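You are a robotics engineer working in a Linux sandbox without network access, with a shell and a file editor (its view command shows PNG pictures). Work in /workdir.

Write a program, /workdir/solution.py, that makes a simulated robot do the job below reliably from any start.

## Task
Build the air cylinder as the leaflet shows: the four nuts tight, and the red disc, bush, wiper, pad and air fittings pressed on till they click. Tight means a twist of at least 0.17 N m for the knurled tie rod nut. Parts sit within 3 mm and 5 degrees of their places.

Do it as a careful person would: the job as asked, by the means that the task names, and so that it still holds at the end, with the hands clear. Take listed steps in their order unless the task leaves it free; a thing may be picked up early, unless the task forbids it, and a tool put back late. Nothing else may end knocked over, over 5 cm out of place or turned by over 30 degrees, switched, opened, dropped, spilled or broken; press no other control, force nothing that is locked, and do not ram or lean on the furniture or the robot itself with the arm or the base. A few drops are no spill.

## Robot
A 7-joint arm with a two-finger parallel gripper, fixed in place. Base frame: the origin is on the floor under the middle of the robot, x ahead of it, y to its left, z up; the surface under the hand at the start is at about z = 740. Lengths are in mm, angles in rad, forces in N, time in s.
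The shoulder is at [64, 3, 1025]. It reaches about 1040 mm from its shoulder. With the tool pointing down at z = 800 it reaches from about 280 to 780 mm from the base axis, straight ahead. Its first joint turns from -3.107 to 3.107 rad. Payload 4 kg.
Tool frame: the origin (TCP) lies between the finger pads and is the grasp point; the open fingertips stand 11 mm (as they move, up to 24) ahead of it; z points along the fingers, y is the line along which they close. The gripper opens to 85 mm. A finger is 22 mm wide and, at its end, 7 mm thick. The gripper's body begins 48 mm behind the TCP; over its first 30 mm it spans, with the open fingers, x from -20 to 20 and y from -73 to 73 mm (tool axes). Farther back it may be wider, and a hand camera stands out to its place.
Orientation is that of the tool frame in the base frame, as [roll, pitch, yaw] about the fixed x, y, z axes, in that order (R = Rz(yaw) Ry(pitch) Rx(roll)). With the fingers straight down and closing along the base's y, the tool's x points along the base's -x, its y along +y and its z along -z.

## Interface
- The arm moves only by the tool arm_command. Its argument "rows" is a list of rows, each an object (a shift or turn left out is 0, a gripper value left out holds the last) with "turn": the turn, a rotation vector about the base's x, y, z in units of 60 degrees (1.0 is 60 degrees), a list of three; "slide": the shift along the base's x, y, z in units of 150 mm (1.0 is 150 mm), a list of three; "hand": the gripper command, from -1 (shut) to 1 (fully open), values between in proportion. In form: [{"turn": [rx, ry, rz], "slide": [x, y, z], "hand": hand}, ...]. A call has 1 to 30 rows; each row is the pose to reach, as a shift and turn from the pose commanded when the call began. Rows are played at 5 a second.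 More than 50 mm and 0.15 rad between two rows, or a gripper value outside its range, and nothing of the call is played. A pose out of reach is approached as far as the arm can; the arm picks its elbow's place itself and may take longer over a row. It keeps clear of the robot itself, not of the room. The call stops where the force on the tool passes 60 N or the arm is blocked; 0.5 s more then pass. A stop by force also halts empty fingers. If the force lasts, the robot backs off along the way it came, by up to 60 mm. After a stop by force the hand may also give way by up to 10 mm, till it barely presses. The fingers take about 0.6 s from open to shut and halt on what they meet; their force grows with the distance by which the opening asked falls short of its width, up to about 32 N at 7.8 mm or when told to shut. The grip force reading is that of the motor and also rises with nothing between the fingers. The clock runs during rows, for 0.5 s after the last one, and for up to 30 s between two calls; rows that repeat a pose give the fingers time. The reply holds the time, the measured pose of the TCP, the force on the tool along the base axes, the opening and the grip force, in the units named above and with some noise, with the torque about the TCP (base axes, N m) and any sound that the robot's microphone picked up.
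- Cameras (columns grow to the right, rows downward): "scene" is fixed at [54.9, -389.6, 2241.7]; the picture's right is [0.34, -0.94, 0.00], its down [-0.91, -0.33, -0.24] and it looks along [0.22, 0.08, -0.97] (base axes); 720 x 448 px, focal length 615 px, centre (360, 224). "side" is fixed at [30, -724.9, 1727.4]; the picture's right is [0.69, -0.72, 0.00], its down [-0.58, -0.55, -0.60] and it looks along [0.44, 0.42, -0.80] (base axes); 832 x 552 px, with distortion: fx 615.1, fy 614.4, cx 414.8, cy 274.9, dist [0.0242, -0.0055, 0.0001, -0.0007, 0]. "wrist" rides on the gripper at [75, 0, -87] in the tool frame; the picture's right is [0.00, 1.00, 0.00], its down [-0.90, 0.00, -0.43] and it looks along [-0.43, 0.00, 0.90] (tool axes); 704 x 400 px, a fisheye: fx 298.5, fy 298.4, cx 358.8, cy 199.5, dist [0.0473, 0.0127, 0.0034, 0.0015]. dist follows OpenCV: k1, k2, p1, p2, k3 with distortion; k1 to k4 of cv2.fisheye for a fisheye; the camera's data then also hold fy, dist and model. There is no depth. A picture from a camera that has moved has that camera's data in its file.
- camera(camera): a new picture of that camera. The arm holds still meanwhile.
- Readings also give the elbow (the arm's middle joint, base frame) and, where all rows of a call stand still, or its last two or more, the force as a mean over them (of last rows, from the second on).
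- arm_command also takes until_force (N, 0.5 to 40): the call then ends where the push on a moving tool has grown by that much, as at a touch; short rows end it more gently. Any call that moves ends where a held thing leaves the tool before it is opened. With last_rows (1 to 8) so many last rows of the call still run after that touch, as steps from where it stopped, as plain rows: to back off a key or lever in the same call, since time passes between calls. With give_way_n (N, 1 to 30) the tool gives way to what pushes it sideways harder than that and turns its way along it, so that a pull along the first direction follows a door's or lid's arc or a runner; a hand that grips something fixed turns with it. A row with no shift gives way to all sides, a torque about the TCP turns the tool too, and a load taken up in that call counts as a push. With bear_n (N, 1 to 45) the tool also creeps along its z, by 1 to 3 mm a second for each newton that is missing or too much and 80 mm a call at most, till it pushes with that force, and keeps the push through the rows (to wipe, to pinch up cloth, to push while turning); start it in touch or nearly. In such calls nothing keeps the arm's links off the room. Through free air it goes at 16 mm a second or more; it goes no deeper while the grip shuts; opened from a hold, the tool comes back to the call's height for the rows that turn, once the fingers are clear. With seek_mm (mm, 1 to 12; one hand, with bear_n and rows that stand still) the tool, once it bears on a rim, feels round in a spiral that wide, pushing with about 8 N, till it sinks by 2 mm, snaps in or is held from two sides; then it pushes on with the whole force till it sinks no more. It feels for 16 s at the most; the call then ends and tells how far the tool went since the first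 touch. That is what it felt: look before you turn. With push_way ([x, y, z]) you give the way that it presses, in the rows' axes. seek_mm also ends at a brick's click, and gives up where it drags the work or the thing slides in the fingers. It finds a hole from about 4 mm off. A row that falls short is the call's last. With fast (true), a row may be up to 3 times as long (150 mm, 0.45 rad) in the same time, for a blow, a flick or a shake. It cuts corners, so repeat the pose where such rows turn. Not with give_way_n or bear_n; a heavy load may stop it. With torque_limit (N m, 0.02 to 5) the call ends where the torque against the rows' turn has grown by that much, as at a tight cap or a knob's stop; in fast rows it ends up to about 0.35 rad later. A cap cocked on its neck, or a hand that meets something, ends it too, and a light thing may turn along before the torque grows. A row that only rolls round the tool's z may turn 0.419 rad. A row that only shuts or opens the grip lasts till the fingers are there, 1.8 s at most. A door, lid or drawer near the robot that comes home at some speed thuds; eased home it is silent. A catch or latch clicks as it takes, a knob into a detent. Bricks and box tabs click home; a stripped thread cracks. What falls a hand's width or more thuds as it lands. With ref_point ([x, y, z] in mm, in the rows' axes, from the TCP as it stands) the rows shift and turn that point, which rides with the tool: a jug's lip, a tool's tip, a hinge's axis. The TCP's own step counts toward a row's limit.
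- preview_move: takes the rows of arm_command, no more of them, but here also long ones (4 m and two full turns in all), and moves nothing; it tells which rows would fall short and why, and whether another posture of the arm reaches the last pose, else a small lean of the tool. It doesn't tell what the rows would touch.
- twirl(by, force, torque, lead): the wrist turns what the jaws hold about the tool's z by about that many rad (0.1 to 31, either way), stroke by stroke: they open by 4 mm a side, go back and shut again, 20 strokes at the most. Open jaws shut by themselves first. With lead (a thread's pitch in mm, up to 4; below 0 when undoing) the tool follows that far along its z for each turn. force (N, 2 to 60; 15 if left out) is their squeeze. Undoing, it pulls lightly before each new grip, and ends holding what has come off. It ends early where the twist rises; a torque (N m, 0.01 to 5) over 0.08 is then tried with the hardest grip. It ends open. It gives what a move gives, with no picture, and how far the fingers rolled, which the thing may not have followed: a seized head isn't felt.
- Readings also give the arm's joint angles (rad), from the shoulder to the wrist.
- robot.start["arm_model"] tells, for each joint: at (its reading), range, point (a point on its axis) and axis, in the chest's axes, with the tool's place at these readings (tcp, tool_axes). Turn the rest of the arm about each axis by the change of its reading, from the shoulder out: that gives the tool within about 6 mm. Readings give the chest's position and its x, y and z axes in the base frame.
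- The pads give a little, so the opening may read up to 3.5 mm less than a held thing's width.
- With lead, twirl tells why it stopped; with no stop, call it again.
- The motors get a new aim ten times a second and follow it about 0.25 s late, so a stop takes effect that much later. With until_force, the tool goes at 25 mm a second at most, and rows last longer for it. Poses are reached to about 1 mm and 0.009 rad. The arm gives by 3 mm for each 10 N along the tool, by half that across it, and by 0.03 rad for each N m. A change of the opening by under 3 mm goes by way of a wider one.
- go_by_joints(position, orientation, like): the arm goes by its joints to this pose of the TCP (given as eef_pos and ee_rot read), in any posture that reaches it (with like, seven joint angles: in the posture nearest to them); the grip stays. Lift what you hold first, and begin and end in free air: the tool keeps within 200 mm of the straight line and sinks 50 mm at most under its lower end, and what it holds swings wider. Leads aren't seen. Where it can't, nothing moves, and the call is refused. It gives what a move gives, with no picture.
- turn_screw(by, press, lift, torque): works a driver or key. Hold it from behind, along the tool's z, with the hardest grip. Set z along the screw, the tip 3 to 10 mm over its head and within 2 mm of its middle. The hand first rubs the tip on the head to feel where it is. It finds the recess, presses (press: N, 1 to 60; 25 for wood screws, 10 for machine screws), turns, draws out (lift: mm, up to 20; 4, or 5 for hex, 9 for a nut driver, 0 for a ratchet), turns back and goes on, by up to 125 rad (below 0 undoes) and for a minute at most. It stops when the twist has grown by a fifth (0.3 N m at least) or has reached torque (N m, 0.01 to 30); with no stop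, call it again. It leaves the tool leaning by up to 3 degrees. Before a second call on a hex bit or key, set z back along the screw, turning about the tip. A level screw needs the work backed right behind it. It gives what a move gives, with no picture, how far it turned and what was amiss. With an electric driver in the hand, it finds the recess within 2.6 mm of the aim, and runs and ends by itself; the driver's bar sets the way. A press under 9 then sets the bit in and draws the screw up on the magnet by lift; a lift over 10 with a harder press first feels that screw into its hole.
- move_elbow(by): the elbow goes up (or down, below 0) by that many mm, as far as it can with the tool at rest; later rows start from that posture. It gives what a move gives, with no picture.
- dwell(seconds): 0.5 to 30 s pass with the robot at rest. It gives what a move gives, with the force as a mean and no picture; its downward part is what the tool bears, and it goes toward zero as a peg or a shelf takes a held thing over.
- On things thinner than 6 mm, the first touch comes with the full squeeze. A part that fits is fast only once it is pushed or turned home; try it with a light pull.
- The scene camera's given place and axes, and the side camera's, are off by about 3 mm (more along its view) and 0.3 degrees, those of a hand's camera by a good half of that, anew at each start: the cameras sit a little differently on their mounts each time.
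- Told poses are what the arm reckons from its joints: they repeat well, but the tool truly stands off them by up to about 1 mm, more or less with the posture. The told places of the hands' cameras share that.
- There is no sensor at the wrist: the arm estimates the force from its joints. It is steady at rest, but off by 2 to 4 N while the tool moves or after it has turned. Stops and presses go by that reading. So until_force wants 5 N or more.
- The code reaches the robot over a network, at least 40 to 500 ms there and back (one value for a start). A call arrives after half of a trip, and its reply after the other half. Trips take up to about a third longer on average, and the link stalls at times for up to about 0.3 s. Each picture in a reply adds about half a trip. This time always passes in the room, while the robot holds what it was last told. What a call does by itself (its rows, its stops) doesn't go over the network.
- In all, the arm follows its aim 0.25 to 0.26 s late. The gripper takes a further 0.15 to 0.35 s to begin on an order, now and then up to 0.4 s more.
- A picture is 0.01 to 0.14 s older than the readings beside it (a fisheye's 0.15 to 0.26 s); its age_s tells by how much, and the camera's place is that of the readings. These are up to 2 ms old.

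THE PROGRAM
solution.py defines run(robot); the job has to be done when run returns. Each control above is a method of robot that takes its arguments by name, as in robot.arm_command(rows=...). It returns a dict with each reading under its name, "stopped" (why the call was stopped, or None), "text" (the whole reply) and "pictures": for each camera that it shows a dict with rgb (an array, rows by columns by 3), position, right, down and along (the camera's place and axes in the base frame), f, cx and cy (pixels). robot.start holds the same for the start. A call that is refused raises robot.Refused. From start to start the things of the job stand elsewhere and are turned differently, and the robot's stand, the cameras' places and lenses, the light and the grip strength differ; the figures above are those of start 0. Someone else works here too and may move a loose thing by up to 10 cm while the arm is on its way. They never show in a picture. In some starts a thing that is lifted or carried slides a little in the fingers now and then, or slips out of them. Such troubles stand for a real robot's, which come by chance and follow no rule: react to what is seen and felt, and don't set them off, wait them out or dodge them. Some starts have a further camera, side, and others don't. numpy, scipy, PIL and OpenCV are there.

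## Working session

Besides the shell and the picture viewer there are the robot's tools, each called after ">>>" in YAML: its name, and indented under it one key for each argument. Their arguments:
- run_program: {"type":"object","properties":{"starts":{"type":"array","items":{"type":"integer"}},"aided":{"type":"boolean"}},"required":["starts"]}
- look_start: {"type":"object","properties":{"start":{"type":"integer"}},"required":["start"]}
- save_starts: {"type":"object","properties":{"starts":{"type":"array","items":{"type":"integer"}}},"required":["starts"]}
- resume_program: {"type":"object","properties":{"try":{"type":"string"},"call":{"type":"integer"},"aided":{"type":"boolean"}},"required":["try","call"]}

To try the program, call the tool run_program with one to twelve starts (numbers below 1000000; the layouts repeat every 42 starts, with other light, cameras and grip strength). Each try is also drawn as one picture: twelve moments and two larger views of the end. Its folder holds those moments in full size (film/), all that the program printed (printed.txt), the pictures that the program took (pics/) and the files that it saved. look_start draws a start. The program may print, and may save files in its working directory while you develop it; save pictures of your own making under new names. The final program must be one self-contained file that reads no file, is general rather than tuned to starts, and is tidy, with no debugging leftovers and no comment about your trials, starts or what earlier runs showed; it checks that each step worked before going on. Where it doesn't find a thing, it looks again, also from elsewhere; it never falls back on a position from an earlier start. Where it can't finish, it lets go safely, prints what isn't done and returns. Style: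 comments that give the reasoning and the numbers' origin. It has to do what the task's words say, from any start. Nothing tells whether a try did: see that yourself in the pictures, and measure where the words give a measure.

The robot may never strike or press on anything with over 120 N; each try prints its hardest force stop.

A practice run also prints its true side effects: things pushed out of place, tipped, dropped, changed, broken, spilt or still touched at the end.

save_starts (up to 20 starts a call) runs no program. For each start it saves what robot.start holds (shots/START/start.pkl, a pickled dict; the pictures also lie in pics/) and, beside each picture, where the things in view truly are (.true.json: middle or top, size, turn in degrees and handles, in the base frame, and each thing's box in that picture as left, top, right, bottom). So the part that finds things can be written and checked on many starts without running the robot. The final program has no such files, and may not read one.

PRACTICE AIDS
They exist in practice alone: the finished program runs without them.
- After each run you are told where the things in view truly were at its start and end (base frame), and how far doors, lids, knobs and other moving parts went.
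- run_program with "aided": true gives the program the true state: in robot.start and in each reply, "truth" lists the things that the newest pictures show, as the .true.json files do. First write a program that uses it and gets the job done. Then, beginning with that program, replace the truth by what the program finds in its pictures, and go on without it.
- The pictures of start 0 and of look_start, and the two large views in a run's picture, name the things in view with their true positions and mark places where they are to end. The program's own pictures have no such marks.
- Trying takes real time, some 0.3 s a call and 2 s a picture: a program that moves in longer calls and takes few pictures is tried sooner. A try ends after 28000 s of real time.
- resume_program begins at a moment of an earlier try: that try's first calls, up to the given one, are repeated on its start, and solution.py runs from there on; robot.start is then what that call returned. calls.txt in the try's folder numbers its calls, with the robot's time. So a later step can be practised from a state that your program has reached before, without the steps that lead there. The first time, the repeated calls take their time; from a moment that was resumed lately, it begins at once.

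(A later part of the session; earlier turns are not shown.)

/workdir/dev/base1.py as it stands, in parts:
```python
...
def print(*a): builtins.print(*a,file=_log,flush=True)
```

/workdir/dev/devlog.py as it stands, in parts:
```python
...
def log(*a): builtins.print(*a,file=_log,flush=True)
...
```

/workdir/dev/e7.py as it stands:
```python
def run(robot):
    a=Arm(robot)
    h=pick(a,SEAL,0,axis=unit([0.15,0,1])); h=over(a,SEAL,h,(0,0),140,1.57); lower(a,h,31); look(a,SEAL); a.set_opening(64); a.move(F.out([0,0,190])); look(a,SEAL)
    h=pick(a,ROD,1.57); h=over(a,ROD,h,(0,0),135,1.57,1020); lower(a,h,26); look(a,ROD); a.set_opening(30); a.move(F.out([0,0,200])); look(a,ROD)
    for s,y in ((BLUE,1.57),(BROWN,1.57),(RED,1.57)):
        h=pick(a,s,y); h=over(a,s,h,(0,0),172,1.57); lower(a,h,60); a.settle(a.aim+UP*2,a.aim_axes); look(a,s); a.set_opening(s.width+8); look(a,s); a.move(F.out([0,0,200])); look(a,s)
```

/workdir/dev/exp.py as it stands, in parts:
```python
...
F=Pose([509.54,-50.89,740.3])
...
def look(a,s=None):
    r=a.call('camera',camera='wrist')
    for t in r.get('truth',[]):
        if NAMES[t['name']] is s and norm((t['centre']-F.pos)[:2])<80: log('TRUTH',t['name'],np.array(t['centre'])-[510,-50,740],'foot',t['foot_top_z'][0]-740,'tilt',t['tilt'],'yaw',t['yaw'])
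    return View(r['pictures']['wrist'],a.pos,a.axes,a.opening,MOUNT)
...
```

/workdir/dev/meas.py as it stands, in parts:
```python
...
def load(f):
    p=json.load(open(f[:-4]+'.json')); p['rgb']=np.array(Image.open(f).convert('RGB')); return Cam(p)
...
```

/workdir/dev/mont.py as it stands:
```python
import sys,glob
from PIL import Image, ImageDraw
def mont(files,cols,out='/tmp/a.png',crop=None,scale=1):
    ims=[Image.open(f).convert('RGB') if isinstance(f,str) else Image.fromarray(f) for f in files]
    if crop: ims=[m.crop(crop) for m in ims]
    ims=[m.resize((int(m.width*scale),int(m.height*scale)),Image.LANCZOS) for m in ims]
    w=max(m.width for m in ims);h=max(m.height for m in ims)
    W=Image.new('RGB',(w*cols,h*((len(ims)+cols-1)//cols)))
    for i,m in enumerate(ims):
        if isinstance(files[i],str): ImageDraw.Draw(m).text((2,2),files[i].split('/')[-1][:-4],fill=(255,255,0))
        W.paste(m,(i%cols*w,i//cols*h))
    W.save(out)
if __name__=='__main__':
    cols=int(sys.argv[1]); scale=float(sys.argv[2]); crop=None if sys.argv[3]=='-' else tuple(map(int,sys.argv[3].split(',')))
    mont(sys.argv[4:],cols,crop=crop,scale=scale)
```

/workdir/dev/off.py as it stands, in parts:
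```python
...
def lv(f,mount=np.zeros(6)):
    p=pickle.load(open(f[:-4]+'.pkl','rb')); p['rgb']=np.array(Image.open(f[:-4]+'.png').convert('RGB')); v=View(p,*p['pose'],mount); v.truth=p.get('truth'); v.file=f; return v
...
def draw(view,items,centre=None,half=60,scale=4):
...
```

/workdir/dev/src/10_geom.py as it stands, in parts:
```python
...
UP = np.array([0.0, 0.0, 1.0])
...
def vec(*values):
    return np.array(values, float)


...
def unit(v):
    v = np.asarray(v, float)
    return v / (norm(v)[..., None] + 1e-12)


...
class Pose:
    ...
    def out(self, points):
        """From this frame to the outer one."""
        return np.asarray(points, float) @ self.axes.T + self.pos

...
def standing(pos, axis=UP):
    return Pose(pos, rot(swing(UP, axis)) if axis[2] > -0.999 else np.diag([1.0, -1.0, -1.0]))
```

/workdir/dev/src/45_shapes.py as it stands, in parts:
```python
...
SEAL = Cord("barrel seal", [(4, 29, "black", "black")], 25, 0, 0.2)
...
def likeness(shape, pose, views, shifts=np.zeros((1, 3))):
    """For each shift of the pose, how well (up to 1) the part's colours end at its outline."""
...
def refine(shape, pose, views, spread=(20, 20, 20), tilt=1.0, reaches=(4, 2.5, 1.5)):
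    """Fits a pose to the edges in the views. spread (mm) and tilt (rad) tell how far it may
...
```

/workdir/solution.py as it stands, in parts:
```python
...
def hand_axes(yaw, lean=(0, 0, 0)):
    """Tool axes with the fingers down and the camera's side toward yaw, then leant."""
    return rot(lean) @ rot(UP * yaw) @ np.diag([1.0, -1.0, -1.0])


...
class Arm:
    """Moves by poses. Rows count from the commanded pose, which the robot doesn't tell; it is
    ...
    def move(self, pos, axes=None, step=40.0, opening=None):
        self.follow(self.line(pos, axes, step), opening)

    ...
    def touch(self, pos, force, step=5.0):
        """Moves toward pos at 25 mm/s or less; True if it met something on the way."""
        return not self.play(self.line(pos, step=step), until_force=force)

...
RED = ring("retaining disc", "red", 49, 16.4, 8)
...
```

```bash
cd /workdir/dev; python mont.py 2 1.2 - ../runs/011_start22/p000[358].png; python - <<'E'
import pickle
T=pickle.load(open('/workdir/runs/006_start22/start.pkl','rb'))['truth']
for t in T: print({k:v for k,v in t.items() if k not in ('box',)})
E
```

```text
{'name': 'barrel seal', 'centre': [594.0, 104.0, 746.0], 'size': [58.0, 58.0, 4.0], 'yaw': -91.0, 'tilt': 9, 'foot_top_z': [738.0, 754.0]}
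{'name': 'piston rod', 'centre': [371.0, -54.0, 808.0], 'size': [49.0, 49.0, 137.0], 'yaw': 90.0, 'tilt': 0, 'foot_top_z': [740.0, 877.0]}
{'name': 'piston seal', 'centre': [665.0, 145.0, 744.0], 'size': [49.0, 49.0, 8.0], 'yaw': -87.0, 'tilt': 0, 'foot_top_z': [740.0, 748.0]}
{'name': 'sensor ring', 'centre': [570.0, 305.0, 751.0], 'size': [46.0, 46.0, 6.0], 'yaw': -90.0, 'tilt': 0, 'foot_top_z': [748.0, 754.0]}
{'name': 'cushion ring', 'centre': [397.0, 163.0, 743.0], 'size': [34.0, 34.0, 6.0], 'yaw': -103.0, 'tilt': 0, 'foot_top_z': [740.0, 746.0]}
{'name': 'cylinder barrel', 'centre': [552.0, -211.0, 772.0], 'size': [56.0, 56.0, 64.0], 'yaw': -19.0, 'tilt': 0, 'foot_top_z': [740.0, 804.0]}
{'name': 'cylinder head', 'centre': [622.0, -397.0, 758.0], 'size': [110.0, 80.0, 36.0], 'yaw': 171.0, 'tilt': 0, 'foot_top_z': [740.0, 776.0]}
{'name': 'retaining disc', 'centre': [470.0, 130.0, 752.0], 'size': [49.0, 49.0, 8.0], 'yaw': -93.0, 'tilt': 0, 'foot_top_z': [748.0, 756.0]}
{'name': 'knurled tie rod nut', 'centre': [675.0, -3.0, 751.0], 'size': [24.0, 24.0, 23.0], 'yaw': 165.0, 'tilt': 0, 'foot_top_z': [740.0, 763.0]}
{'name': 'knurled tie rod nut', 'centre': [315.0, -329.0, 751.0], 'size': [24.0, 24.0, 23.0], 'yaw': -80.0, 'tilt': 0, 'foot_top_z': [740.0, 763.0]}
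{'name': 'knurled tie rod nut', 'centre': [347.0, 122.0, 751.0], 'size': [24.0, 24.0, 23.0], 'yaw': 80.0, 'tilt': 0, 'foot_top_z': [740.0, 763.0]}
{'name': 'knurled tie rod nut', 'centre': [415.0, -150.0, 751.0], 'size': [24.0, 24.0, 23.0], 'yaw': 90.0, 'tilt': 0, 'foot_top_z': [740.0, 763.0]}
{'name': 'rod bush', 'centre': [667.0, -104.0, 752.0], 'size': [28.0, 28.0, 24.0], 'yaw': 139.0, 'tilt': 0, 'foot_top_z': [740.0, 764.0]}
{'name': 'rod wiper ring', 'centre': [403.0, 281.0, 744.0], 'size': [28.0, 28.0, 8.0], 'yaw': -113.0, 'tilt': 0, 'foot_top_z': [740.0, 748.0]}
{'name': 'pressure pad', 'centre': [335.0, 190.0, 752.0], 'size': [40.0, 40.0, 24.0], 'yaw': 178.0, 'tilt': 0, 'foot_top_z': [740.0, 764.0]}
{'name': 'air fitting', 'centre': [317.0, -239.0, 755.0], 'size': [15.0, 17.0, 29.0], 'yaw': -15.0, 'tilt': 0, 'foot_top_z': [740.0, 769.0]}
```

View /tmp/a.png

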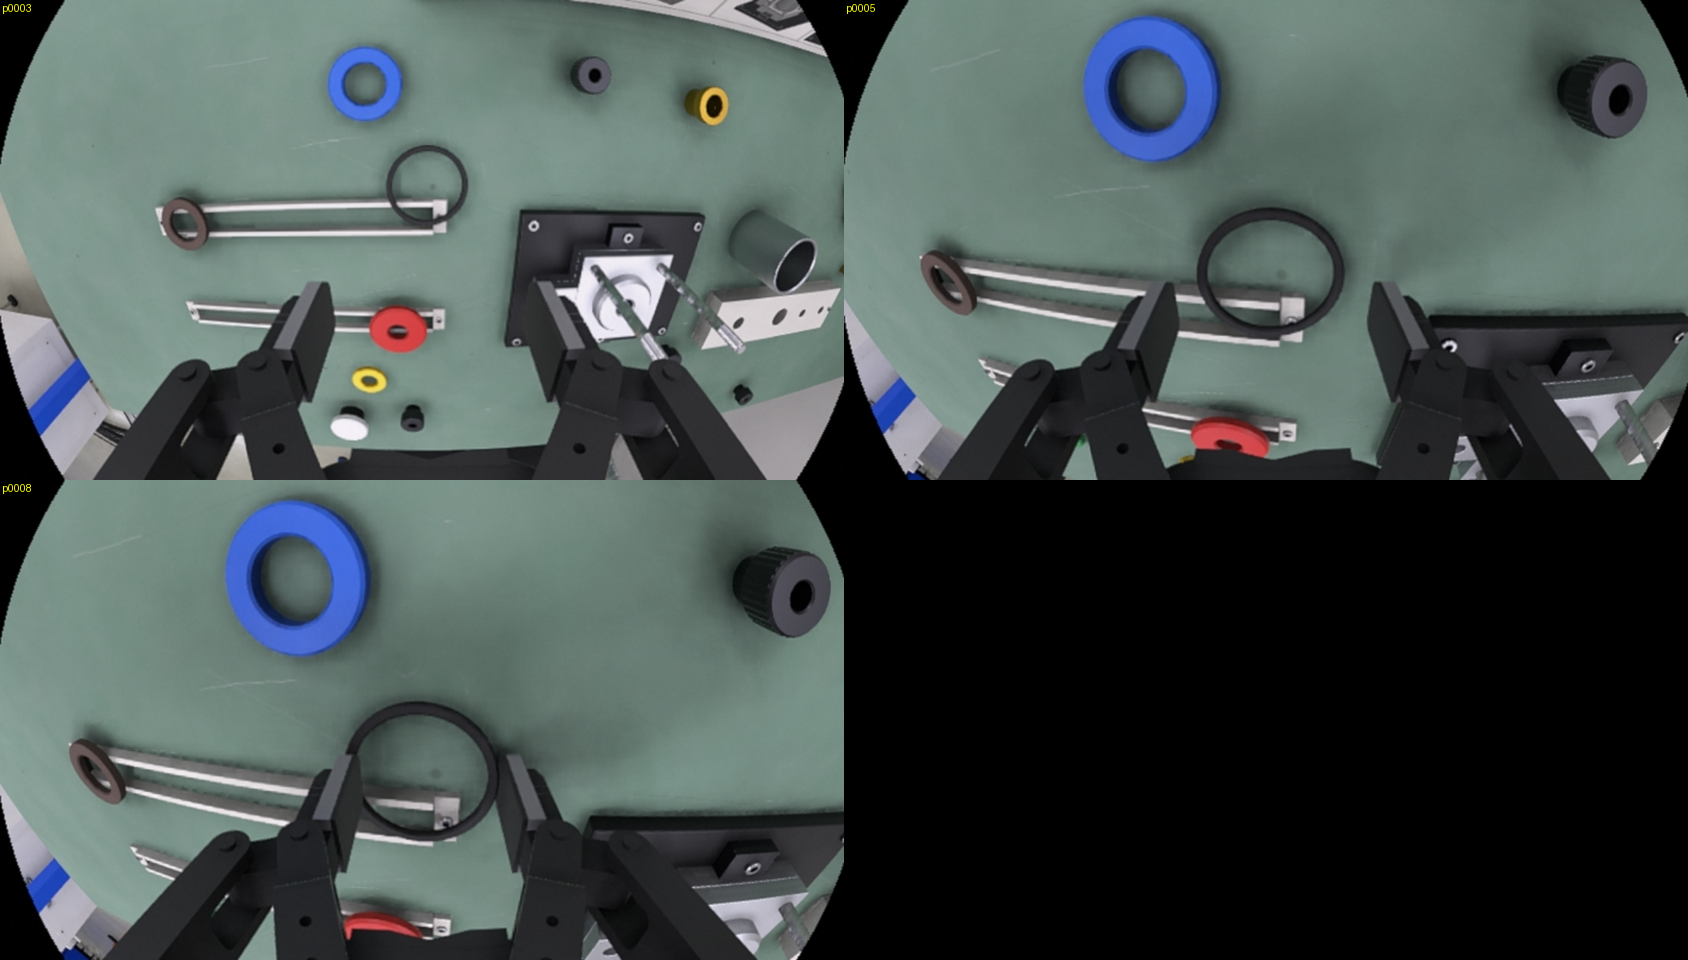

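```bash
cd /workdir/dev; cat > /tmp/t.py <<'E'
exec(open('off.py').read())
M=vec(0.61,0.34,-0.71,-0.00212,0.00186,0.00126)
V=[lv('../runs/011_start22/p000%d.png'%i,M) for i in (3,5)]
for ax in ([0.15,0,1],[0,0,1],[.1,.1,1],[.1,-.1,1]):
  ax=unit(ax); p=standing(vec(593.5,103.1,746.3)-ax*2,ax)
  p1=refine(SEAL,p,V[:1],spread=(5,5,.5),tilt=0.1); p2=refine(SEAL,p1,V,spread=(5,5,.5),tilt=0.1); p3=refine(SEAL,p2,V); p3=refine(SEAL,p3,V)
  for q in (p1,p2,p3): print(q.out(UP*2),q.axis*100,likeness(SEAL,q,V))
mont([draw(v,[(SEAL,q)],half=80,scale=4) for q in (p2,) for v in V],2)
E
python /tmp/t.py
```

```text
Traceback (most recent call last):
  File "/tmp/t.py", line 1, in <module>
    exec(open('off.py').read())
    ~~~~^^^^^^^^^^^^^^^^^^^^^^^
  File "<string>", line 5, in <module>
ModuleNotFoundError: No module named 'mont'
```

View /tmp/a.png

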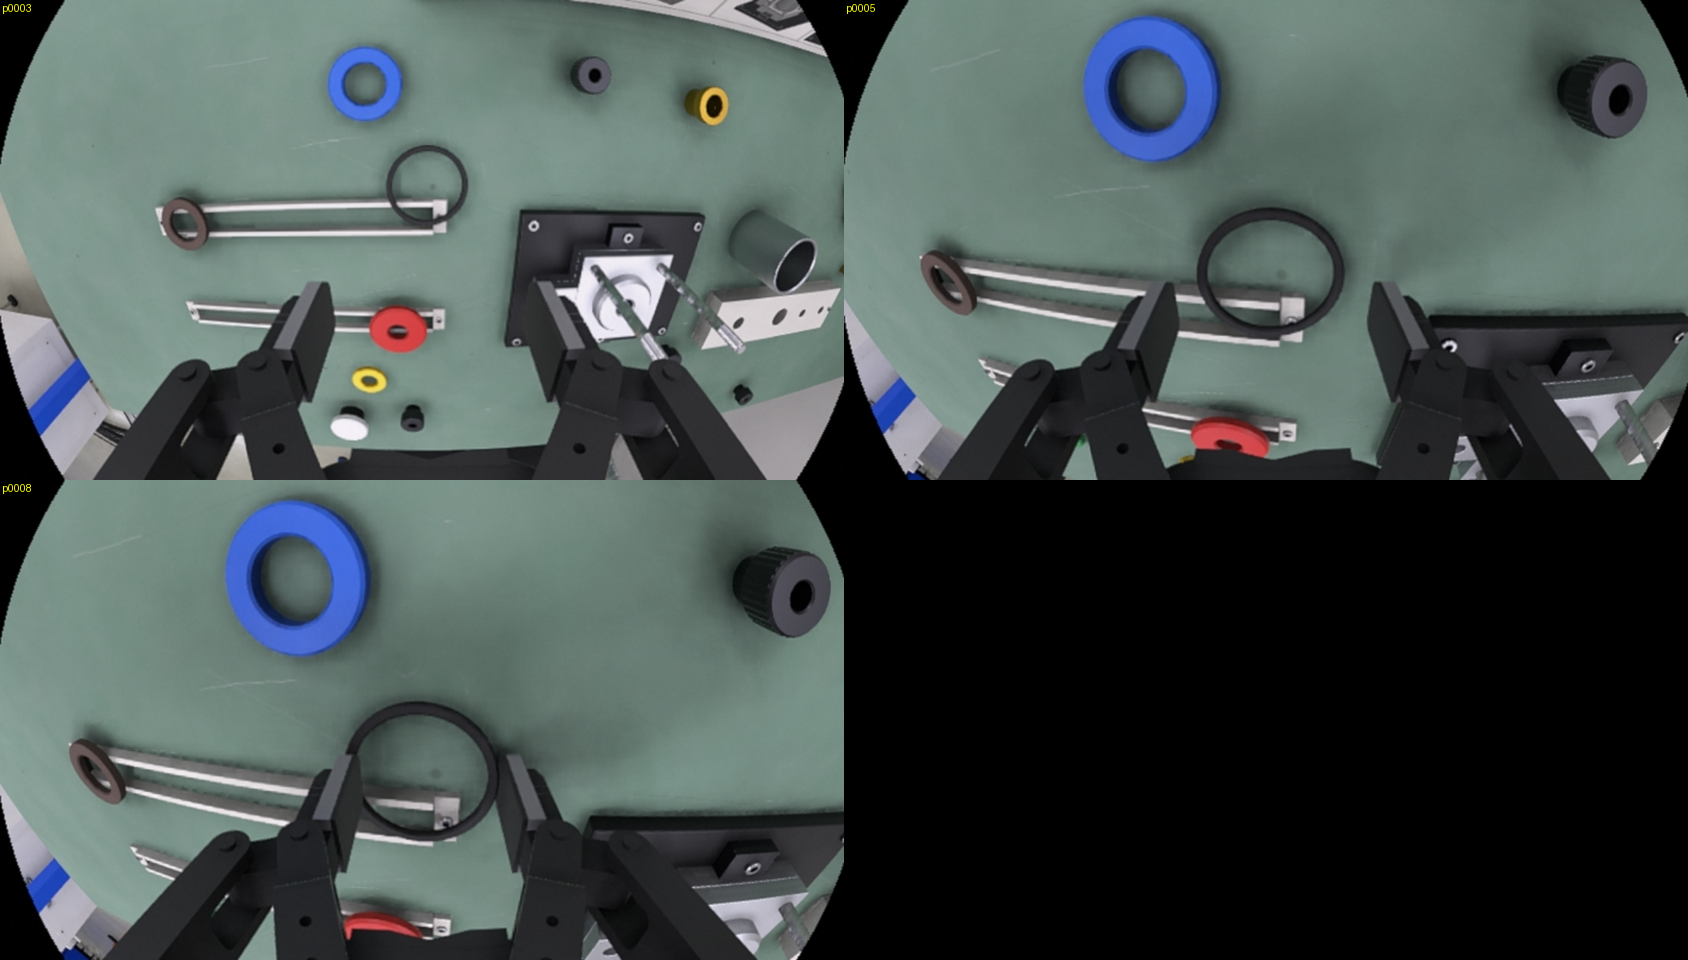

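```bash
cd /workdir/dev; sed -i '1a sys.path.insert(0,"/workdir/dev")' off.py; python /tmp/t.py
```

```text
[593.35 103.02 746.16] [  7.49 -12.08  98.98] [0.84]
[593.4  102.9  746.66] [  8.31 -12.89  98.82] [0.84]
[593.48 102.87 746.87] [  7.87 -12.91  98.85] [0.83]
[593.35 103.03 746.19] [  6.89 -11.6   99.09] [0.84]
[593.4  102.9  746.64] [  8.28 -13.03  98.8 ] [0.83]
[593.5  102.87 746.92] [  7.66 -13.11  98.84] [0.83]
[593.35 103.04 746.16] [  7.24 -11.49  99.07] [0.84]
[593.41 102.9  746.66] [  8.32 -12.9   98.82] [0.84]
[593.48 102.88 746.87] [  7.91 -12.91  98.85] [0.83]
[593.36 103.01 746.18] [  7.4  -12.33  98.96] [0.84]
[593.4  102.89 746.63] [  8.3  -13.04  98.8 ] [0.83]
[593.49 102.87 746.88] [  7.77 -13.05  98.84] [0.83]
```

```bash
cd /workdir/dev; sed -i 's/h=pick(a,SEAL,0,axis=unit(\[0.15,0,1\]))/h=pick(a,SEAL,-1.02,axis=unit([0.08,-0.13,1]))/' e7.py; cat src/*.py devlog.py exp.py e7.py > ../solution.py
```

```text
(no output)
```

>>> resume_program:
  try: "runs/008_start22"
  call: 43
  aided: true

```text
start 22: the program ran to its end; ended at 281 s after 106 calls; force stops 0; side effects: none; picture: runs/012_start22/film.png
truly, at the start (base frame, mm): barrel seal middle [594.0, 104.0, 746.0], turned -91.0 degrees; piston rod middle [371.0, -54.0, 808.0], turned 90.0 degrees; piston seal middle [665.0, 145.0, 744.0], turned -87.0 degrees; sensor ring middle [570.0, 305.0, 751.0], turned -90.0 degrees; cushion ring middle [397.0, 163.0, 743.0], turned -103.0 degrees; cylinder barrel middle [552.0, -211.0, 772.0], turned -19.0 degrees; cylinder head middle [622.0, -397.0, 758.0], turned 171.0 degrees; retaining disc middle [470.0, 130.0, 752.0], turned -93.0 degrees; knurled tie rod nut middle [675.0, -3.0, 751.0], turned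 165.0 degrees; knurled tie rod nut middle [315.0, -329.0, 751.0], turned -80.0 degrees; knurled tie rod nut middle [347.0, 122.0, 751.0], turned 80.0 degrees; knurled tie rod nut middle [415.0, -150.0, 751.0], turned 90.0 degrees; rod bush middle [667.0, -104.0, 752.0], turned 139.0 degrees; rod wiper ring middle [403.0, 281.0, 744.0], turned -113.0 degrees; pressure pad middle [335.0, 190.0, 752.0], turned 178.0 degrees; air fitting middle [317.0, -239.0, 755.0], turned -15.0 degrees
truly, at the end (base frame, mm): barrel seal middle [510.0, -50.0, 774.0], turned 57.0 degrees; piston rod middle [510.0, -50.0, 835.0], turned 90.0 degrees; piston seal middle [510.0, -50.0, 792.0], turned -93.0 degrees; sensor ring middle [510.0, -50.0, 799.0], turned -90.0 degrees; cushion ring middle [397.0, 163.0, 743.0], turned -103.0 degrees; cylinder barrel middle [552.0, -211.0, 772.0], turned -19.0 degrees; cylinder head middle [622.0, -397.0, 758.0], turned 171.0 degrees; retaining disc middle [510.0, -50.0, 807.0], turned -94.0 degrees; knurled tie rod nut middle [675.0, -3.0, 751.0], turned 165.0 degrees; knurled tie rod nut middle [315.0, -329.0, 751.0], turned -80.0 degrees; knurled tie rod nut middle [347.0, 122.0, 751.0], turned 80.0 degrees; knurled tie rod nut middle [415.0, -150.0, 751.0], turned 90.0 degrees; rod bush middle [667.0, -104.0, 752.0], turned 139.0 degrees; rod wiper ring middle [403.0, 281.0, 744.0], turned -113.0 degrees; pressure pad middle [335.0, 190.0, 752.0], turned 178.0 degrees; air fitting middle [317.0, -239.0, 755.0], turned -15.0 degrees
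```

```bash
cd /workdir/dev; grep -v " pic$" ../runs/012_start22/log.txt | cut -c1-230 | sed 's/q3 [-0-9.]* //'
```

```text
PICK barrel seal
  #1 24  [593.0, 103.9, 899.8] yaw -1.020 lean 0.001 0.002 F [0.1, -0.4, 1.1] o 70.4 0.0 t 99.2  
  #3 5  [594.4, 97.9, 776.9] yaw -1.027 lean 0.132 0.039 F [0.9, -0.4, 1.3] o 70.4 0.0 t 102.0  
  #5 3  [594.9, 101.1, 763.7] yaw -1.017 lean 0.128 0.078 F [0.4, 0.5, 0.5] o 70.4 0.0 t 104.5  
  #6 2  [594.9, 100.9, 763.8] yaw -1.020 lean 0.129 0.077 F [-0.2, 1.4, 0.6] o 57.3 17.4 t 106.2  
held prior [ 0.17  0.   19.36] [-0.  0. -1.]
held [-0.48  1.08 19.31] [  -0.48  -35.4  -999.37] [0.83]
  #8 4  [595.2, 100.7, 793.8] yaw -1.018 lean 0.128 0.077 F [0.1, 1.2, 0.3] o 57.3 17.8 t 109.0  
  #9 30  [509.8, -50.8, 932.7] yaw 1.569 lean 0.000 0.004 F [0.4, 0.6, 0.0] o 57.3 17.0 t 116.0  
  #10 2  [509.3, -51.3, 899.4] yaw 1.569 lean 0.002 0.004 F [0.9, 1.1, -1.1] o 57.3 17.9 t 117.5  
held [-2.34 -0.04 19.3 ] [  -5.84  -31.68 -999.48] [0.77]
  #12 2  [509.5, -48.2, 899.6] yaw 1.567 lean 0.002 0.004 F [0.9, 1.7, -0.2] o 57.3 17.3 t 119.7  
  #13 2  [509.6, -48.6, 901.8] yaw 1.567 lean 0.002 0.004 F [-0.2, 1.4, -1.6] o 57.3 17.9 t 121.2  
  #14 23 {'until_force': 6} [510.4, -48.7, 792.2] yaw 1.569 lean 0.002 0.006 F [0.2, -1.2, 2.7] o 57.3 17.6 t 127.0 stopped in row 23: the force on the tool changed by as much as was asked; the commanded pose now lies on
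lowered True [ 0.71 -0.11 32.59]
TRUTH barrel seal [ 0.  0. 35.] foot 32.0 tilt 2 yaw 57.0
  #16 2  [510.4, -48.7, 792.2] yaw 1.567 lean 0.002 0.004 F [0.6, -1.1, 2.2] o 64.3 0.0 t 129.7  
  #17 5  [508.6, -50.8, 930.9] yaw 1.567 lean -0.000 -0.002 F [1.5, -1.0, 1.0] o 64.3 0.1 t 131.8  
TRUTH barrel seal [ 0.  0. 34.] foot 32.0 tilt 0 yaw 57.0
PICK piston rod
  #19 8  [370.2, -54.2, 899.5] yaw 1.578 lean 0.004 0.002 F [0.9, -0.1, 2.8] o 28.5 0.2 t 135.2  
  #21 2  [370.4, -56.1, 910.0] yaw 1.569 lean -0.000 -0.006 F [2.0, -0.4, 1.1] o 28.5 0.1 t 137.4  
  #23 6  [369.7, -56.4, 861.0] yaw 1.569 lean -0.000 -0.004 F [1.6, -0.8, 2.3] o 28.5 0.2 t 140.5  
  #24 2  [369.9, -56.4, 861.3] yaw 1.569 lean -0.000 -0.006 F [1.9, -0.9, 2.4] o 16.0 18.6 t 142.3  
held prior [ -0.2    0.   122.73] [ 0.  0. -1.]
held [ -0.61  -0.31 122.94] [  -0.      5.51 -999.98] [0.77]
  #26 4  [369.5, -56.8, 890.5] yaw 1.569 lean -0.000 -0.006 F [-0.6, -0.9, -0.8] o 16.0 18.2 t 144.9  
  #27 10  [510.3, -51.1, 998.3] yaw 1.569 lean -0.000 -0.001 F [0.9, 0.1, -0.5] o 16.0 18.6 t 147.9  
held [  0.17   0.09 122.83] [   1.18   -3.57 -999.99] [0.5]
  #29 2  [510.1, -51.1, 998.3] yaw 1.569 lean -0.000 -0.001 F [0.4, 0.5, -0.7] o 16.0 18.6 t 150.2  
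  #30 2  [509.9, -51.8, 1000.0] yaw 1.569 lean -0.000 -0.001 F [0.8, 0.4, -1.5] o 16.0 18.4 t 151.7  
  #31 2  [508.7, -51.3, 998.0] yaw 1.569 lean -0.000 -0.001 F [1.7, 0.1, -1.1] o 16.0 18.6 t 153.2  
  #32 2  [509.0, -51.4, 999.4] yaw 1.569 lean -0.000 -0.001 F [1.7, 0.3, -2.0] o 16.0 18.5 t 154.6  
  #33 2  [509.5, -51.3, 997.1] yaw 1.569 lean -0.000 -0.001 F [1.2, -0.2, -0.6] o 16.0 18.5 t 156.0  
  #34 22 {'until_force': 6} [509.9, -51.2, 888.7] yaw 1.569 lean -0.000 -0.001 F [1.9, -0.2, -1.0] o 16.0 18.9 t 161.3  
lowered False [ 0.52 -0.14 25.57]
TRUTH piston rod [ 0.  1. 96.] foot 28.0 tilt 0 yaw 90.0
  #36 2  [510.0, -51.2, 889.4] yaw 1.569 lean -0.000 -0.001 F [0.8, -0.5, 2.4] o 30.4 0.0 t 164.0  
  #37 3  [509.4, -50.6, 940.3] yaw 1.569 lean -0.000 -0.001 F [0.2, -1.7, -0.1] o 30.4 0.1 t 165.6  
TRUTH piston rod [ 0.  0. 95.] foot 27.0 tilt 0 yaw 90.0
PICK piston seal
  #39 11  [665.1, 144.0, 899.6] yaw 1.569 lean -0.000 -0.001 F [0.9, 0.4, 1.4] o 61.6 0.0 t 169.7  
  #41 5  [664.5, 143.9, 778.9] yaw 1.569 lean 0.000 0.002 F [0.3, -0.8, 0.8] o 61.1 0.0 t 172.5  
  #43 3  [665.1, 144.0, 762.4] yaw 1.569 lean -0.000 -0.001 F [-1.7, 0.0, 1.0] o 61.6 0.0 t 174.9  
  #44 2  [665.1, 144.1, 762.4] yaw 1.569 lean -0.000 -0.001 F [-2.0, 0.5, 0.6] o 49.3 18.7 t 176.8  
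held prior [-0.16  0.   22.08] [ 0.  0. -1.]
held [ 0.4  -0.26 22.14] [    0.45    -0.01 -1000.  ] [0.93]
  #46 4  [664.8, 144.3, 792.4] yaw 1.569 lean -0.000 -0.001 F [0.2, -1.7, 0.4] o 49.3 18.9 t 179.4  
  #47 16  [509.5, -51.0, 933.9] yaw 1.569 lean -0.000 -0.001 F [-0.3, -0.3, 0.9] o 49.3 18.7 t 183.6  
held [-0.59  0.28 22.02] [   3.32   -8.3  -999.96] [0.97]
  #49 2  [509.8, -50.9, 934.4] yaw 1.569 lean -0.000 -0.001 F [0.0, 0.0, 0.8] o 49.3 19.0 t 185.9  
  #50 2  [509.0, -50.6, 936.5] yaw 1.569 lean -0.000 -0.001 F [-0.1, -0.3, 0.3] o 49.3 18.6 t 187.3  
  #51 2  [508.8, -50.5, 933.7] yaw 1.569 lean 0.000 0.002 F [-0.9, -0.9, -0.2] o 49.3 18.7 t 188.7  
  #52 2  [509.3, -50.3, 936.3] yaw 1.569 lean -0.000 -0.001 F [-0.3, -0.5, -0.1] o 49.3 18.9 t 190.1  
  #53 23 {'until_force': 6} [510.1, -50.3, 855.9] yaw 1.569 lean -0.000 -0.004 F [-0.1, 1.8, 0.7] o 49.3 19.2 t 194.8 stopped in row 18: the force on the tool changed by as much as was asked; the commanded pose now lies 
lowered True [ 0.92  0.   93.58]
  #54 2  [508.9, -50.6, 857.7] yaw 1.574 lean -0.002 0.006 F [-0.2, 0.2, 1.9] o 49.3 18.7 t 196.2  
  #55 2  [510.4, -50.0, 859.7] yaw 1.575 lean 0.002 -0.008 F [-0.6, 0.5, 0.6] o 49.3 18.8 t 197.6  
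  #56 2  [510.6, -50.2, 858.3] yaw 1.566 lean 0.002 -0.007 F [-0.3, -0.4, 1.2] o 49.3 19.0 t 199.0  
  #57 2  [510.8, -50.3, 859.3] yaw 1.566 lean 0.002 -0.007 F [-1.0, -0.3, 0.5] o 49.3 18.7 t 200.4  
  #58 2  [510.7, -50.2, 857.3] yaw 1.565 lean -0.007 -0.004 F [0.4, 1.1, 1.9] o 49.3 19.0 t 201.8  
  #59 2  [510.0, -50.1, 859.6] yaw 1.566 lean -0.005 -0.004 F [1.1, 0.5, 0.1] o 49.3 19.3 t 203.2  
TRUTH piston seal [  0.   1. 101.] foot 97.0 tilt 0 yaw -87.0
  #61 2  [510.0, -50.1, 859.5] yaw 1.566 lean -0.005 -0.004 F [1.4, 0.6, 0.6] o 57.3 0.1 t 206.2  
TRUTH piston seal [ 0.  0. 52.] foot 48.0 tilt 0 yaw -93.0
  #63 4  [509.9, -50.4, 940.4] yaw 1.566 lean -0.004 -0.002 F [0.3, -0.4, 0.5] o 57.3 0.1 t 208.8  
TRUTH piston seal [ 0.  0. 52.] foot 48.0 tilt 0 yaw -93.0
PICK sensor ring
  #65 14  [569.6, 304.4, 900.0] yaw 1.566 lean -0.004 -0.002 F [-0.6, 0.7, 1.1] o 57.9 0.1 t 213.4  
  #67 4  [569.6, 304.5, 785.1] yaw 1.573 lean 0.002 0.001 F [0.1, 0.3, 0.2] o 57.9 0.2 t 216.0  
  #69 3  [569.6, 305.0, 770.6] yaw 1.573 lean 0.003 0.001 F [0.6, -0.5, -0.5] o 57.9 0.1 t 218.5  
  #70 2  [569.7, 305.0, 770.9] yaw 1.573 lean 0.003 0.001 F [0.7, -0.5, 0.9] o 46.1 19.0 t 220.4  
held prior [-0.18  0.   22.4 ] [ 0. -0. -1.]
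held [-0.17 -0.22 22.31] [  18.37    7.27 -999.8 ] [0.79]
  #72 4  [569.6, 305.0, 801.3] yaw 1.573 lean 0.003 0.001 F [0.4, 0.8, 0.2] o 46.1 19.4 t 223.1  
  #73 18  [509.5, -50.1, 935.2] yaw 1.566 lean -0.003 0.002 F [1.2, 0.2, 0.8] o 46.1 18.9 t 227.7  
held [-0.84 -0.1  22.43] [   5.26    9.43 -999.94] [0.95]
  #75 2  [509.5, -50.1, 935.3] yaw 1.566 lean -0.003 0.002 F [0.8, 0.0, 1.6] o 46.1 19.6 t 229.9  
  #76 23 {'until_force': 6} [510.3, -49.5, 855.8] yaw 1.566 lean -0.003 -0.004 F [-1.1, 0.9, 0.1] o 46.1 19.4 t 234.6 stopped in row 18: the force on the tool changed by as much as was asked; the commanded pose now lies 
lowered True [ 0.73  0.49 93.08]
  #77 2  [509.2, -50.0, 858.5] yaw 1.566 lean -0.003 -0.004 F [0.4, 0.4, -1.9] o 46.1 19.3 t 235.9  
  #78 2  [510.1, -49.5, 859.0] yaw 1.566 lean -0.003 -0.002 F [-1.0, -0.2, -2.6] o 46.1 19.3 t 237.3  
TRUTH sensor ring [ 0.  0. 99.] foot 96.0 tilt 1 yaw -90.0
  #80 2  [510.0, -49.4, 859.4] yaw 1.575 lean -0.002 0.004 F [-0.9, 0.2, -1.6] o 54.1 0.1 t 239.7  
TRUTH sensor ring [ 0.  0. 59.] foot 56.0 tilt 0 yaw -90.0
  #82 4  [510.1, -51.5, 940.9] yaw 1.572 lean -0.002 0.002 F [-0.9, 1.3, -1.6] o 54.1 0.0 t 242.2  
TRUTH sensor ring [ 0.  0. 59.] foot 56.0 tilt 0 yaw -90.0
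PICK retaining disc
  #84 9  [470.1, 129.2, 899.1] yaw 1.572 lean 0.003 0.004 F [-1.4, 0.2, -1.2] o 60.8 0.0 t 245.9  
  #86 4  [470.1, 129.8, 787.0] yaw 1.572 lean 0.003 0.002 F [-0.9, -0.4, -0.8] o 60.8 0.1 t 248.7  
  #88 3  [470.1, 129.0, 769.3] yaw 1.572 lean 0.003 0.004 F [-0.4, 1.0, 0.9] o 60.8 0.2 t 251.2  
  #89 2  [470.3, 129.0, 769.6] yaw 1.572 lean 0.003 0.002 F [-0.4, 1.0, 1.2] o 48.8 19.0 t 253.0  
held prior [-0.05  0.   21.71] [ 0. -0. -1.]
held [-0.04  0.09 21.88] [ -19.89    3.99 -999.79] [0.84]
  #91 4  [470.3, 129.1, 799.1] yaw 1.572 lean 0.003 0.002 F [-0.6, 0.7, -1.9] o 48.8 18.9 t 255.7  
  #92 14  [509.1, -50.1, 933.7] yaw 1.572 lean -0.004 -0.002 F [-0.4, -0.4, -0.5] o 48.8 20.2 t 259.4  
held [-0.08 -0.12 21.86] [ -18.19   -0.58 -999.83] [0.73]
  #94 2  [510.3, -50.8, 933.5] yaw 1.572 lean -0.002 -0.002 F [-0.8, -0.2, -0.8] o 48.8 19.4 t 261.6  
  #95 2  [510.2, -50.6, 936.1] yaw 1.572 lean -0.002 -0.004 F [-0.1, 0.5, -2.0] o 48.8 19.3 t 263.1  
  #96 2  [510.2, -50.7, 934.5] yaw 1.573 lean 0.002 0.006 F [-0.2, 0.1, -2.5] o 48.8 19.1 t 264.5  
  #97 2  [510.2, -50.7, 935.4] yaw 1.573 lean 0.002 0.004 F [-1.0, 0.6, -1.4] o 48.8 19.4 t 265.9  
  #98 2  [509.3, -50.3, 933.3] yaw 1.573 lean 0.002 0.006 F [-1.3, 0.6, -2.2] o 48.8 19.5 t 267.4  
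  #99 2  [509.8, -50.7, 936.1] yaw 1.573 lean 0.002 0.006 F [-0.4, 0.4, -0.4] o 48.8 19.0 t 268.8  
  #100 23 {'until_force': 6} [510.1, -50.5, 856.0] yaw 1.573 lean -0.002 -0.002 F [1.1, 0.1, -1.5] o 48.8 19.2 t 273.5 stopped in row 18: the force on the tool changed by as much as was asked; the commanded pose now lies
lowered True [ 0.47  0.26 93.84]
  #101 2  [510.3, -50.7, 857.9] yaw 1.573 lean -0.004 -0.002 F [-0.2, 0.4, -0.5] o 48.8 19.6 t 274.8  
TRUTH retaining disc [  0.   0. 100.] foot 95.0 tilt 2 yaw -93.0
  #103 2  [510.2, -50.7, 857.8] yaw 1.573 lean -0.004 -0.002 F [-0.2, 1.3, -0.7] o 56.8 0.1 t 277.5  
TRUTH retaining disc [ 0.  0. 67.] foot 63.0 tilt 0 yaw -94.0
  #105 4  [509.0, -50.9, 940.3] yaw 1.573 lean -0.002 -0.004 F [-1.8, -0.7, -2.0] o 56.8 0.1 t 280.1  
TRUTH retaining disc [ 0.  0. 67.] foot 63.0 tilt 0 yaw -94.0
```

```bash
cd /workdir/dev; tail -3 ../runs/012_start22/calls.txt | cut -c1-200; python mont.py 2 1.2 - ../runs/012_start22/p00{15,35,64}.png ../runs/012_start22/p0106.png
```

```text
147 278.0 s camera
148 280.1 s arm_command
149 280.5 s camera
```

View /tmp/a.png

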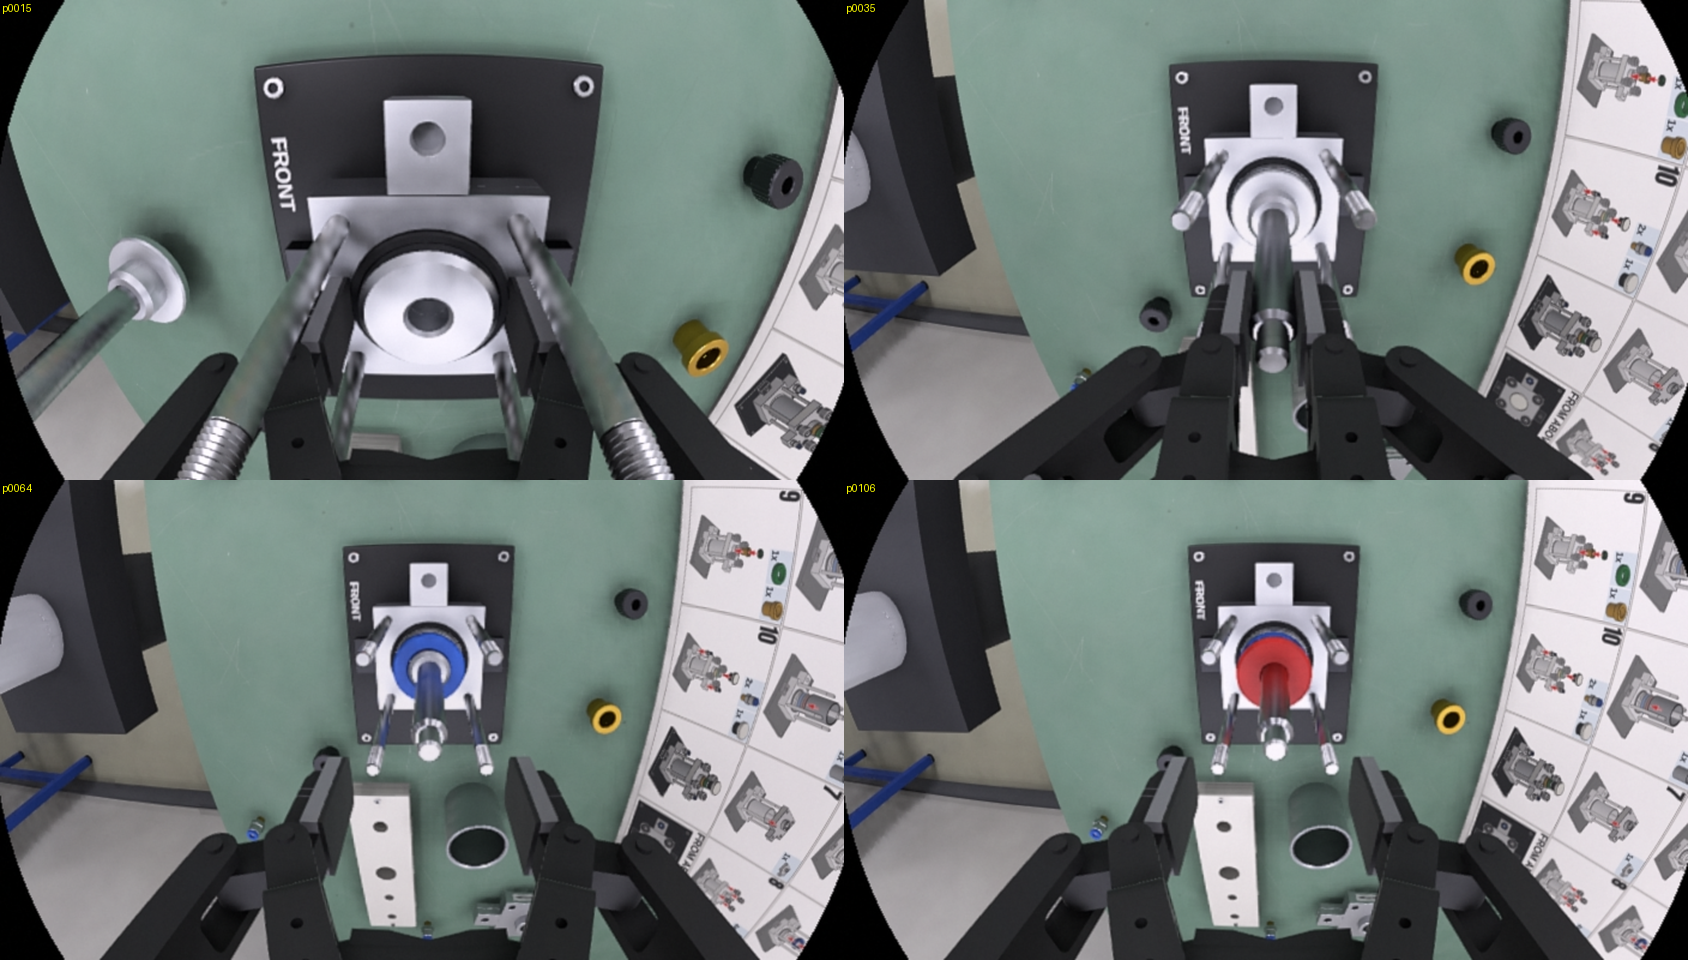

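```bash
cd /workdir/dev; cat > e8.py <<'E'
def run(robot):
    a=Arm(robot)
    th=0.64; R=hand_axes(0,[-th,0,0]); tip=lambda z:F.out([0,16,z+7*np.sin(th)])-R[:,2]*24
    a.move(F.out([0,0,220])); a.move(tip(190)+[0,15,0],R,opening=0); a.touch(tip(110),6); look(a,RED); a.touch(tip(76),6); look(a,RED)
    for f in (6,10,10,10,10):
        a.touch(tip(50),f,step=2); log(repr(a.reply['text'][-300:]),[k for k in a.reply if k not in ('text','pictures')]); look(a,RED)
        if 'click' in a.reply['text']: break
    a.move(tip(110)); look(a,RED); a.move(tip(190)+[0,15,0]); a.move(F.out([0,0,220]),hand_axes(1.57)); look(a,RED)
E
cat src/*.py devlog.py exp.py e8.py > ../solution.py
cat > lg <<'E'
#!/bin/bash
# lg [run-dir] : compact log of newest run
d=${1:-$(ls -d /workdir/runs/*/ | tail -1)}
grep -v " pic$" $d/log.txt | sed -e 's/q3 [-0-9.]* //' -e 's/the force on the tool changed by as much as was asked[^[]*/FORCE /' | cut -c1-${W:-330}
E
chmod +x lg
```

```text
(no output)
```

>>> resume_program:
  try: "runs/012_start22"
  call: 149
  aided: true

```text
start 22: the program ran to its end; ended at 318 s after 21 calls; force stops 0; side effects: none; picture: runs/013_start22/film.png
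truly, at the start (base frame, mm): barrel seal middle [594.0, 104.0, 746.0], turned -91.0 degrees; piston rod middle [371.0, -54.0, 808.0], turned 90.0 degrees; piston seal middle [665.0, 145.0, 744.0], turned -87.0 degrees; sensor ring middle [570.0, 305.0, 751.0], turned -90.0 degrees; cushion ring middle [397.0, 163.0, 743.0], turned -103.0 degrees; cylinder barrel middle [552.0, -211.0, 772.0], turned -19.0 degrees; cylinder head middle [622.0, -397.0, 758.0], turned 171.0 degrees; retaining disc middle [470.0, 130.0, 752.0], turned -93.0 degrees; knurled tie rod nut middle [675.0, -3.0, 751.0], turned 165.0 degrees; knurled tie rod nut middle [315.0, -329.0, 751.0], turned -80.0 degrees; knurled tie rod nut middle [347.0, 122.0, 751.0], turned 80.0 degrees; knurled tie rod nut middle [415.0, -150.0, 751.0], turned 90.0 degrees; rod bush middle [667.0, -104.0, 752.0], turned 139.0 degrees; rod wiper ring middle [403.0, 281.0, 744.0], turned -113.0 degrees; pressure pad middle [335.0, 190.0, 752.0], turned 178.0 degrees; air fitting middle [317.0, -239.0, 755.0], turned -15.0 degrees
truly, at the end (base frame, mm): barrel seal middle [510.0, -50.0, 774.0], turned 57.0 degrees; piston rod middle [510.0, -50.0, 835.0], turned 90.0 degrees; piston seal middle [510.0, -50.0, 792.0], turned -93.0 degrees; sensor ring middle [510.0, -50.0, 799.0], turned -90.0 degrees; cushion ring middle [397.0, 163.0, 743.0], turned -103.0 degrees; cylinder barrel middle [552.0, -211.0, 772.0], turned -19.0 degrees; cylinder head middle [622.0, -397.0, 758.0], turned 171.0 degrees; retaining disc middle [510.0, -50.0, 806.0], turned -94.0 degrees; knurled tie rod nut middle [675.0, -3.0, 751.0], turned 165.0 degrees; knurled tie rod nut middle [315.0, -329.0, 751.0], turned -80.0 degrees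; knurled tie rod nut middle [347.0, 122.0, 751.0], turned 80.0 degrees; knurled tie rod nut middle [415.0, -150.0, 751.0], turned 90.0 degrees; rod bush middle [667.0, -104.0, 752.0], turned 139.0 degrees; rod wiper ring middle [403.0, 281.0, 744.0], turned -113.0 degrees; pressure pad middle [335.0, 190.0, 752.0], turned 178.0 degrees; air fitting middle [317.0, -239.0, 755.0], turned -15.0 degrees
```

```bash
cd /workdir/dev; W=700 ./lg
```

```text
  #1 2  [508.7, -50.9, 961.0] yaw 1.572 lean -0.004 -0.004 F [0.3, 0.0, -0.2] o 84.8 0.0 t 282.2  
  #2 14  [509.8, -6.2, 953.7] yaw -0.005 lean -0.637 -0.006 F [-0.7, 1.3, -0.5] o 0.0 17.8 t 286.1  
  #3 17 {'until_force': 6} [510.0, -20.7, 873.1] yaw -0.004 lean -0.637 -0.005 F [-0.8, -1.8, -0.2] o 0.0 17.3 t 290.5  
TRUTH retaining disc [ 0.  0. 67.] foot 63.0 tilt 0 yaw -94.0
  #5 7 {'until_force': 6} [509.8, -21.1, 839.0] yaw -0.004 lean -0.637 -0.005 F [0.9, 3.0, -0.6] o 0.0 17.2 t 293.8  
TRUTH retaining disc [ 0.  0. 67.] foot 63.0 tilt 0 yaw -94.0
  #7 14 {'until_force': 6} [509.9, -20.8, 831.7] yaw -0.002 lean -0.637 -0.006 F [0.7, -1.0, 1.4] o 0.0 18.2 t 297.0 stopped in row 7: FORCE 
" allow a turn about the tool's z of: [3.84, -4.189]\nchest position: [-0.0, 0.0, 1024.9]\nchest axes: [[1.0, 0.0, 0.0], [0.0, 1.0, 0.0], [0.0, 0.0, 1.0]]\nstopped in row 7: FORCE ['stopped', 'time_s', 'eef_pos', 'ee_rot', 'contact_force', 'torque', 'opening', 'grip_force', 'joint angles', 'elbow', "joints allow a turn about the tool's z of", 'chest position', 'chest axes', 'stopped in row 7', 'truth']
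TRUTH retaining disc [ 0.  0. 67.] foot 61.0 tilt 5 yaw -94.0
  #9 9 {'until_force': 10} [510.0, -20.8, 831.9] yaw -0.004 lean -0.637 -0.005 F [-1.3, -1.1, 3.0] o 0.0 18.1 t 299.6 stopped in row 4: FORCE ['heard: snap']
"n about the tool's z of: [3.84, -4.189]\nchest position: [-0.0, 0.0, 1024.9]\nchest axes: [[1.0, 0.0, 0.0], [0.0, 1.0, 0.0], [0.0, 0.0, 1.0]]\nheard: snap\nstopped in row 4: FORCE ['stopped', 'time_s', 'eef_pos', 'ee_rot', 'contact_force', 'torque', 'opening', 'grip_force', 'joint angles', 'elbow', "joints allow a turn about the tool's z of", 'chest position', 'chest axes', 'heard', 'stopped in row 4', 'truth']
TRUTH retaining disc [ 0.  0. 66.] foot 62.0 tilt 0 yaw -94.0
  #11 10 {'until_force': 10} [509.7, -20.1, 832.0] yaw -0.002 lean -0.637 -0.006 F [-1.7, 1.6, 0.9] o 0.0 17.6 t 302.2 stopped in row 5: FORCE 
" allow a turn about the tool's z of: [3.84, -4.189]\nchest position: [-0.0, 0.0, 1024.9]\nchest axes: [[1.0, 0.0, 0.0], [0.0, 1.0, 0.0], [0.0, 0.0, 1.0]]\nstopped in row 5: FORCE ['stopped', 'time_s', 'eef_pos', 'ee_rot', 'contact_force', 'torque', 'opening', 'grip_force', 'joint angles', 'elbow', "joints allow a turn about the tool's z of", 'chest position', 'chest axes', 'stopped in row 5', 'truth']
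TRUTH retaining disc [ 0.  0. 66.] foot 62.0 tilt 0 yaw -94.0
  #13 10 {'until_force': 10} [509.8, -20.3, 832.0] yaw -0.004 lean -0.637 -0.005 F [-0.1, -1.1, 1.2] o 0.0 17.8 t 304.8 stopped in row 4: FORCE 
" allow a turn about the tool's z of: [3.84, -4.189]\nchest position: [-0.0, 0.0, 1024.9]\nchest axes: [[1.0, 0.0, 0.0], [0.0, 1.0, 0.0], [0.0, 0.0, 1.0]]\nstopped in row 4: FORCE ['stopped', 'time_s', 'eef_pos', 'ee_rot', 'contact_force', 'torque', 'opening', 'grip_force', 'joint angles', 'elbow', "joints allow a turn about the tool's z of", 'chest position', 'chest axes', 'stopped in row 4', 'truth']
TRUTH retaining disc [ 0.  0. 66.] foot 62.0 tilt 0 yaw -94.0
  #15 10 {'until_force': 10} [509.7, -20.2, 832.0] yaw -0.004 lean -0.637 -0.005 F [0.0, 1.1, 0.8] o 0.0 17.4 t 307.6 stopped in row 4: FORCE 
" allow a turn about the tool's z of: [3.84, -4.189]\nchest position: [-0.0, 0.0, 1024.9]\nchest axes: [[1.0, 0.0, 0.0], [0.0, 1.0, 0.0], [0.0, 0.0, 1.0]]\nstopped in row 4: FORCE ['stopped', 'time_s', 'eef_pos', 'ee_rot', 'contact_force', 'torque', 'opening', 'grip_force', 'joint angles', 'elbow', "joints allow a turn about the tool's z of", 'chest position', 'chest axes', 'stopped in row 4', 'truth']
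TRUTH retaining disc [ 0.  0. 66.] foot 62.0 tilt 0 yaw -94.0
  #17 3  [509.4, -20.7, 873.9] yaw -0.005 lean -0.636 -0.006 F [2.5, 0.8, -0.6] o 0.0 17.5 t 310.0  
TRUTH retaining disc [ 0.  0. 66.] foot 62.0 tilt 0 yaw -94.0
  #19 4  [509.8, -5.7, 953.2] yaw -0.003 lean -0.637 -0.008 F [1.4, 0.5, -0.1] o 0.0 18.1 t 312.7  
  #20 14  [509.9, -51.0, 960.2] yaw 1.571 lean 0.000 -0.002 F [2.6, -0.1, -0.9] o 0.0 18.5 t 316.5  
TRUTH retaining disc [ 0.  0. 66.] foot 62.0 tilt 0 yaw -94.0
```

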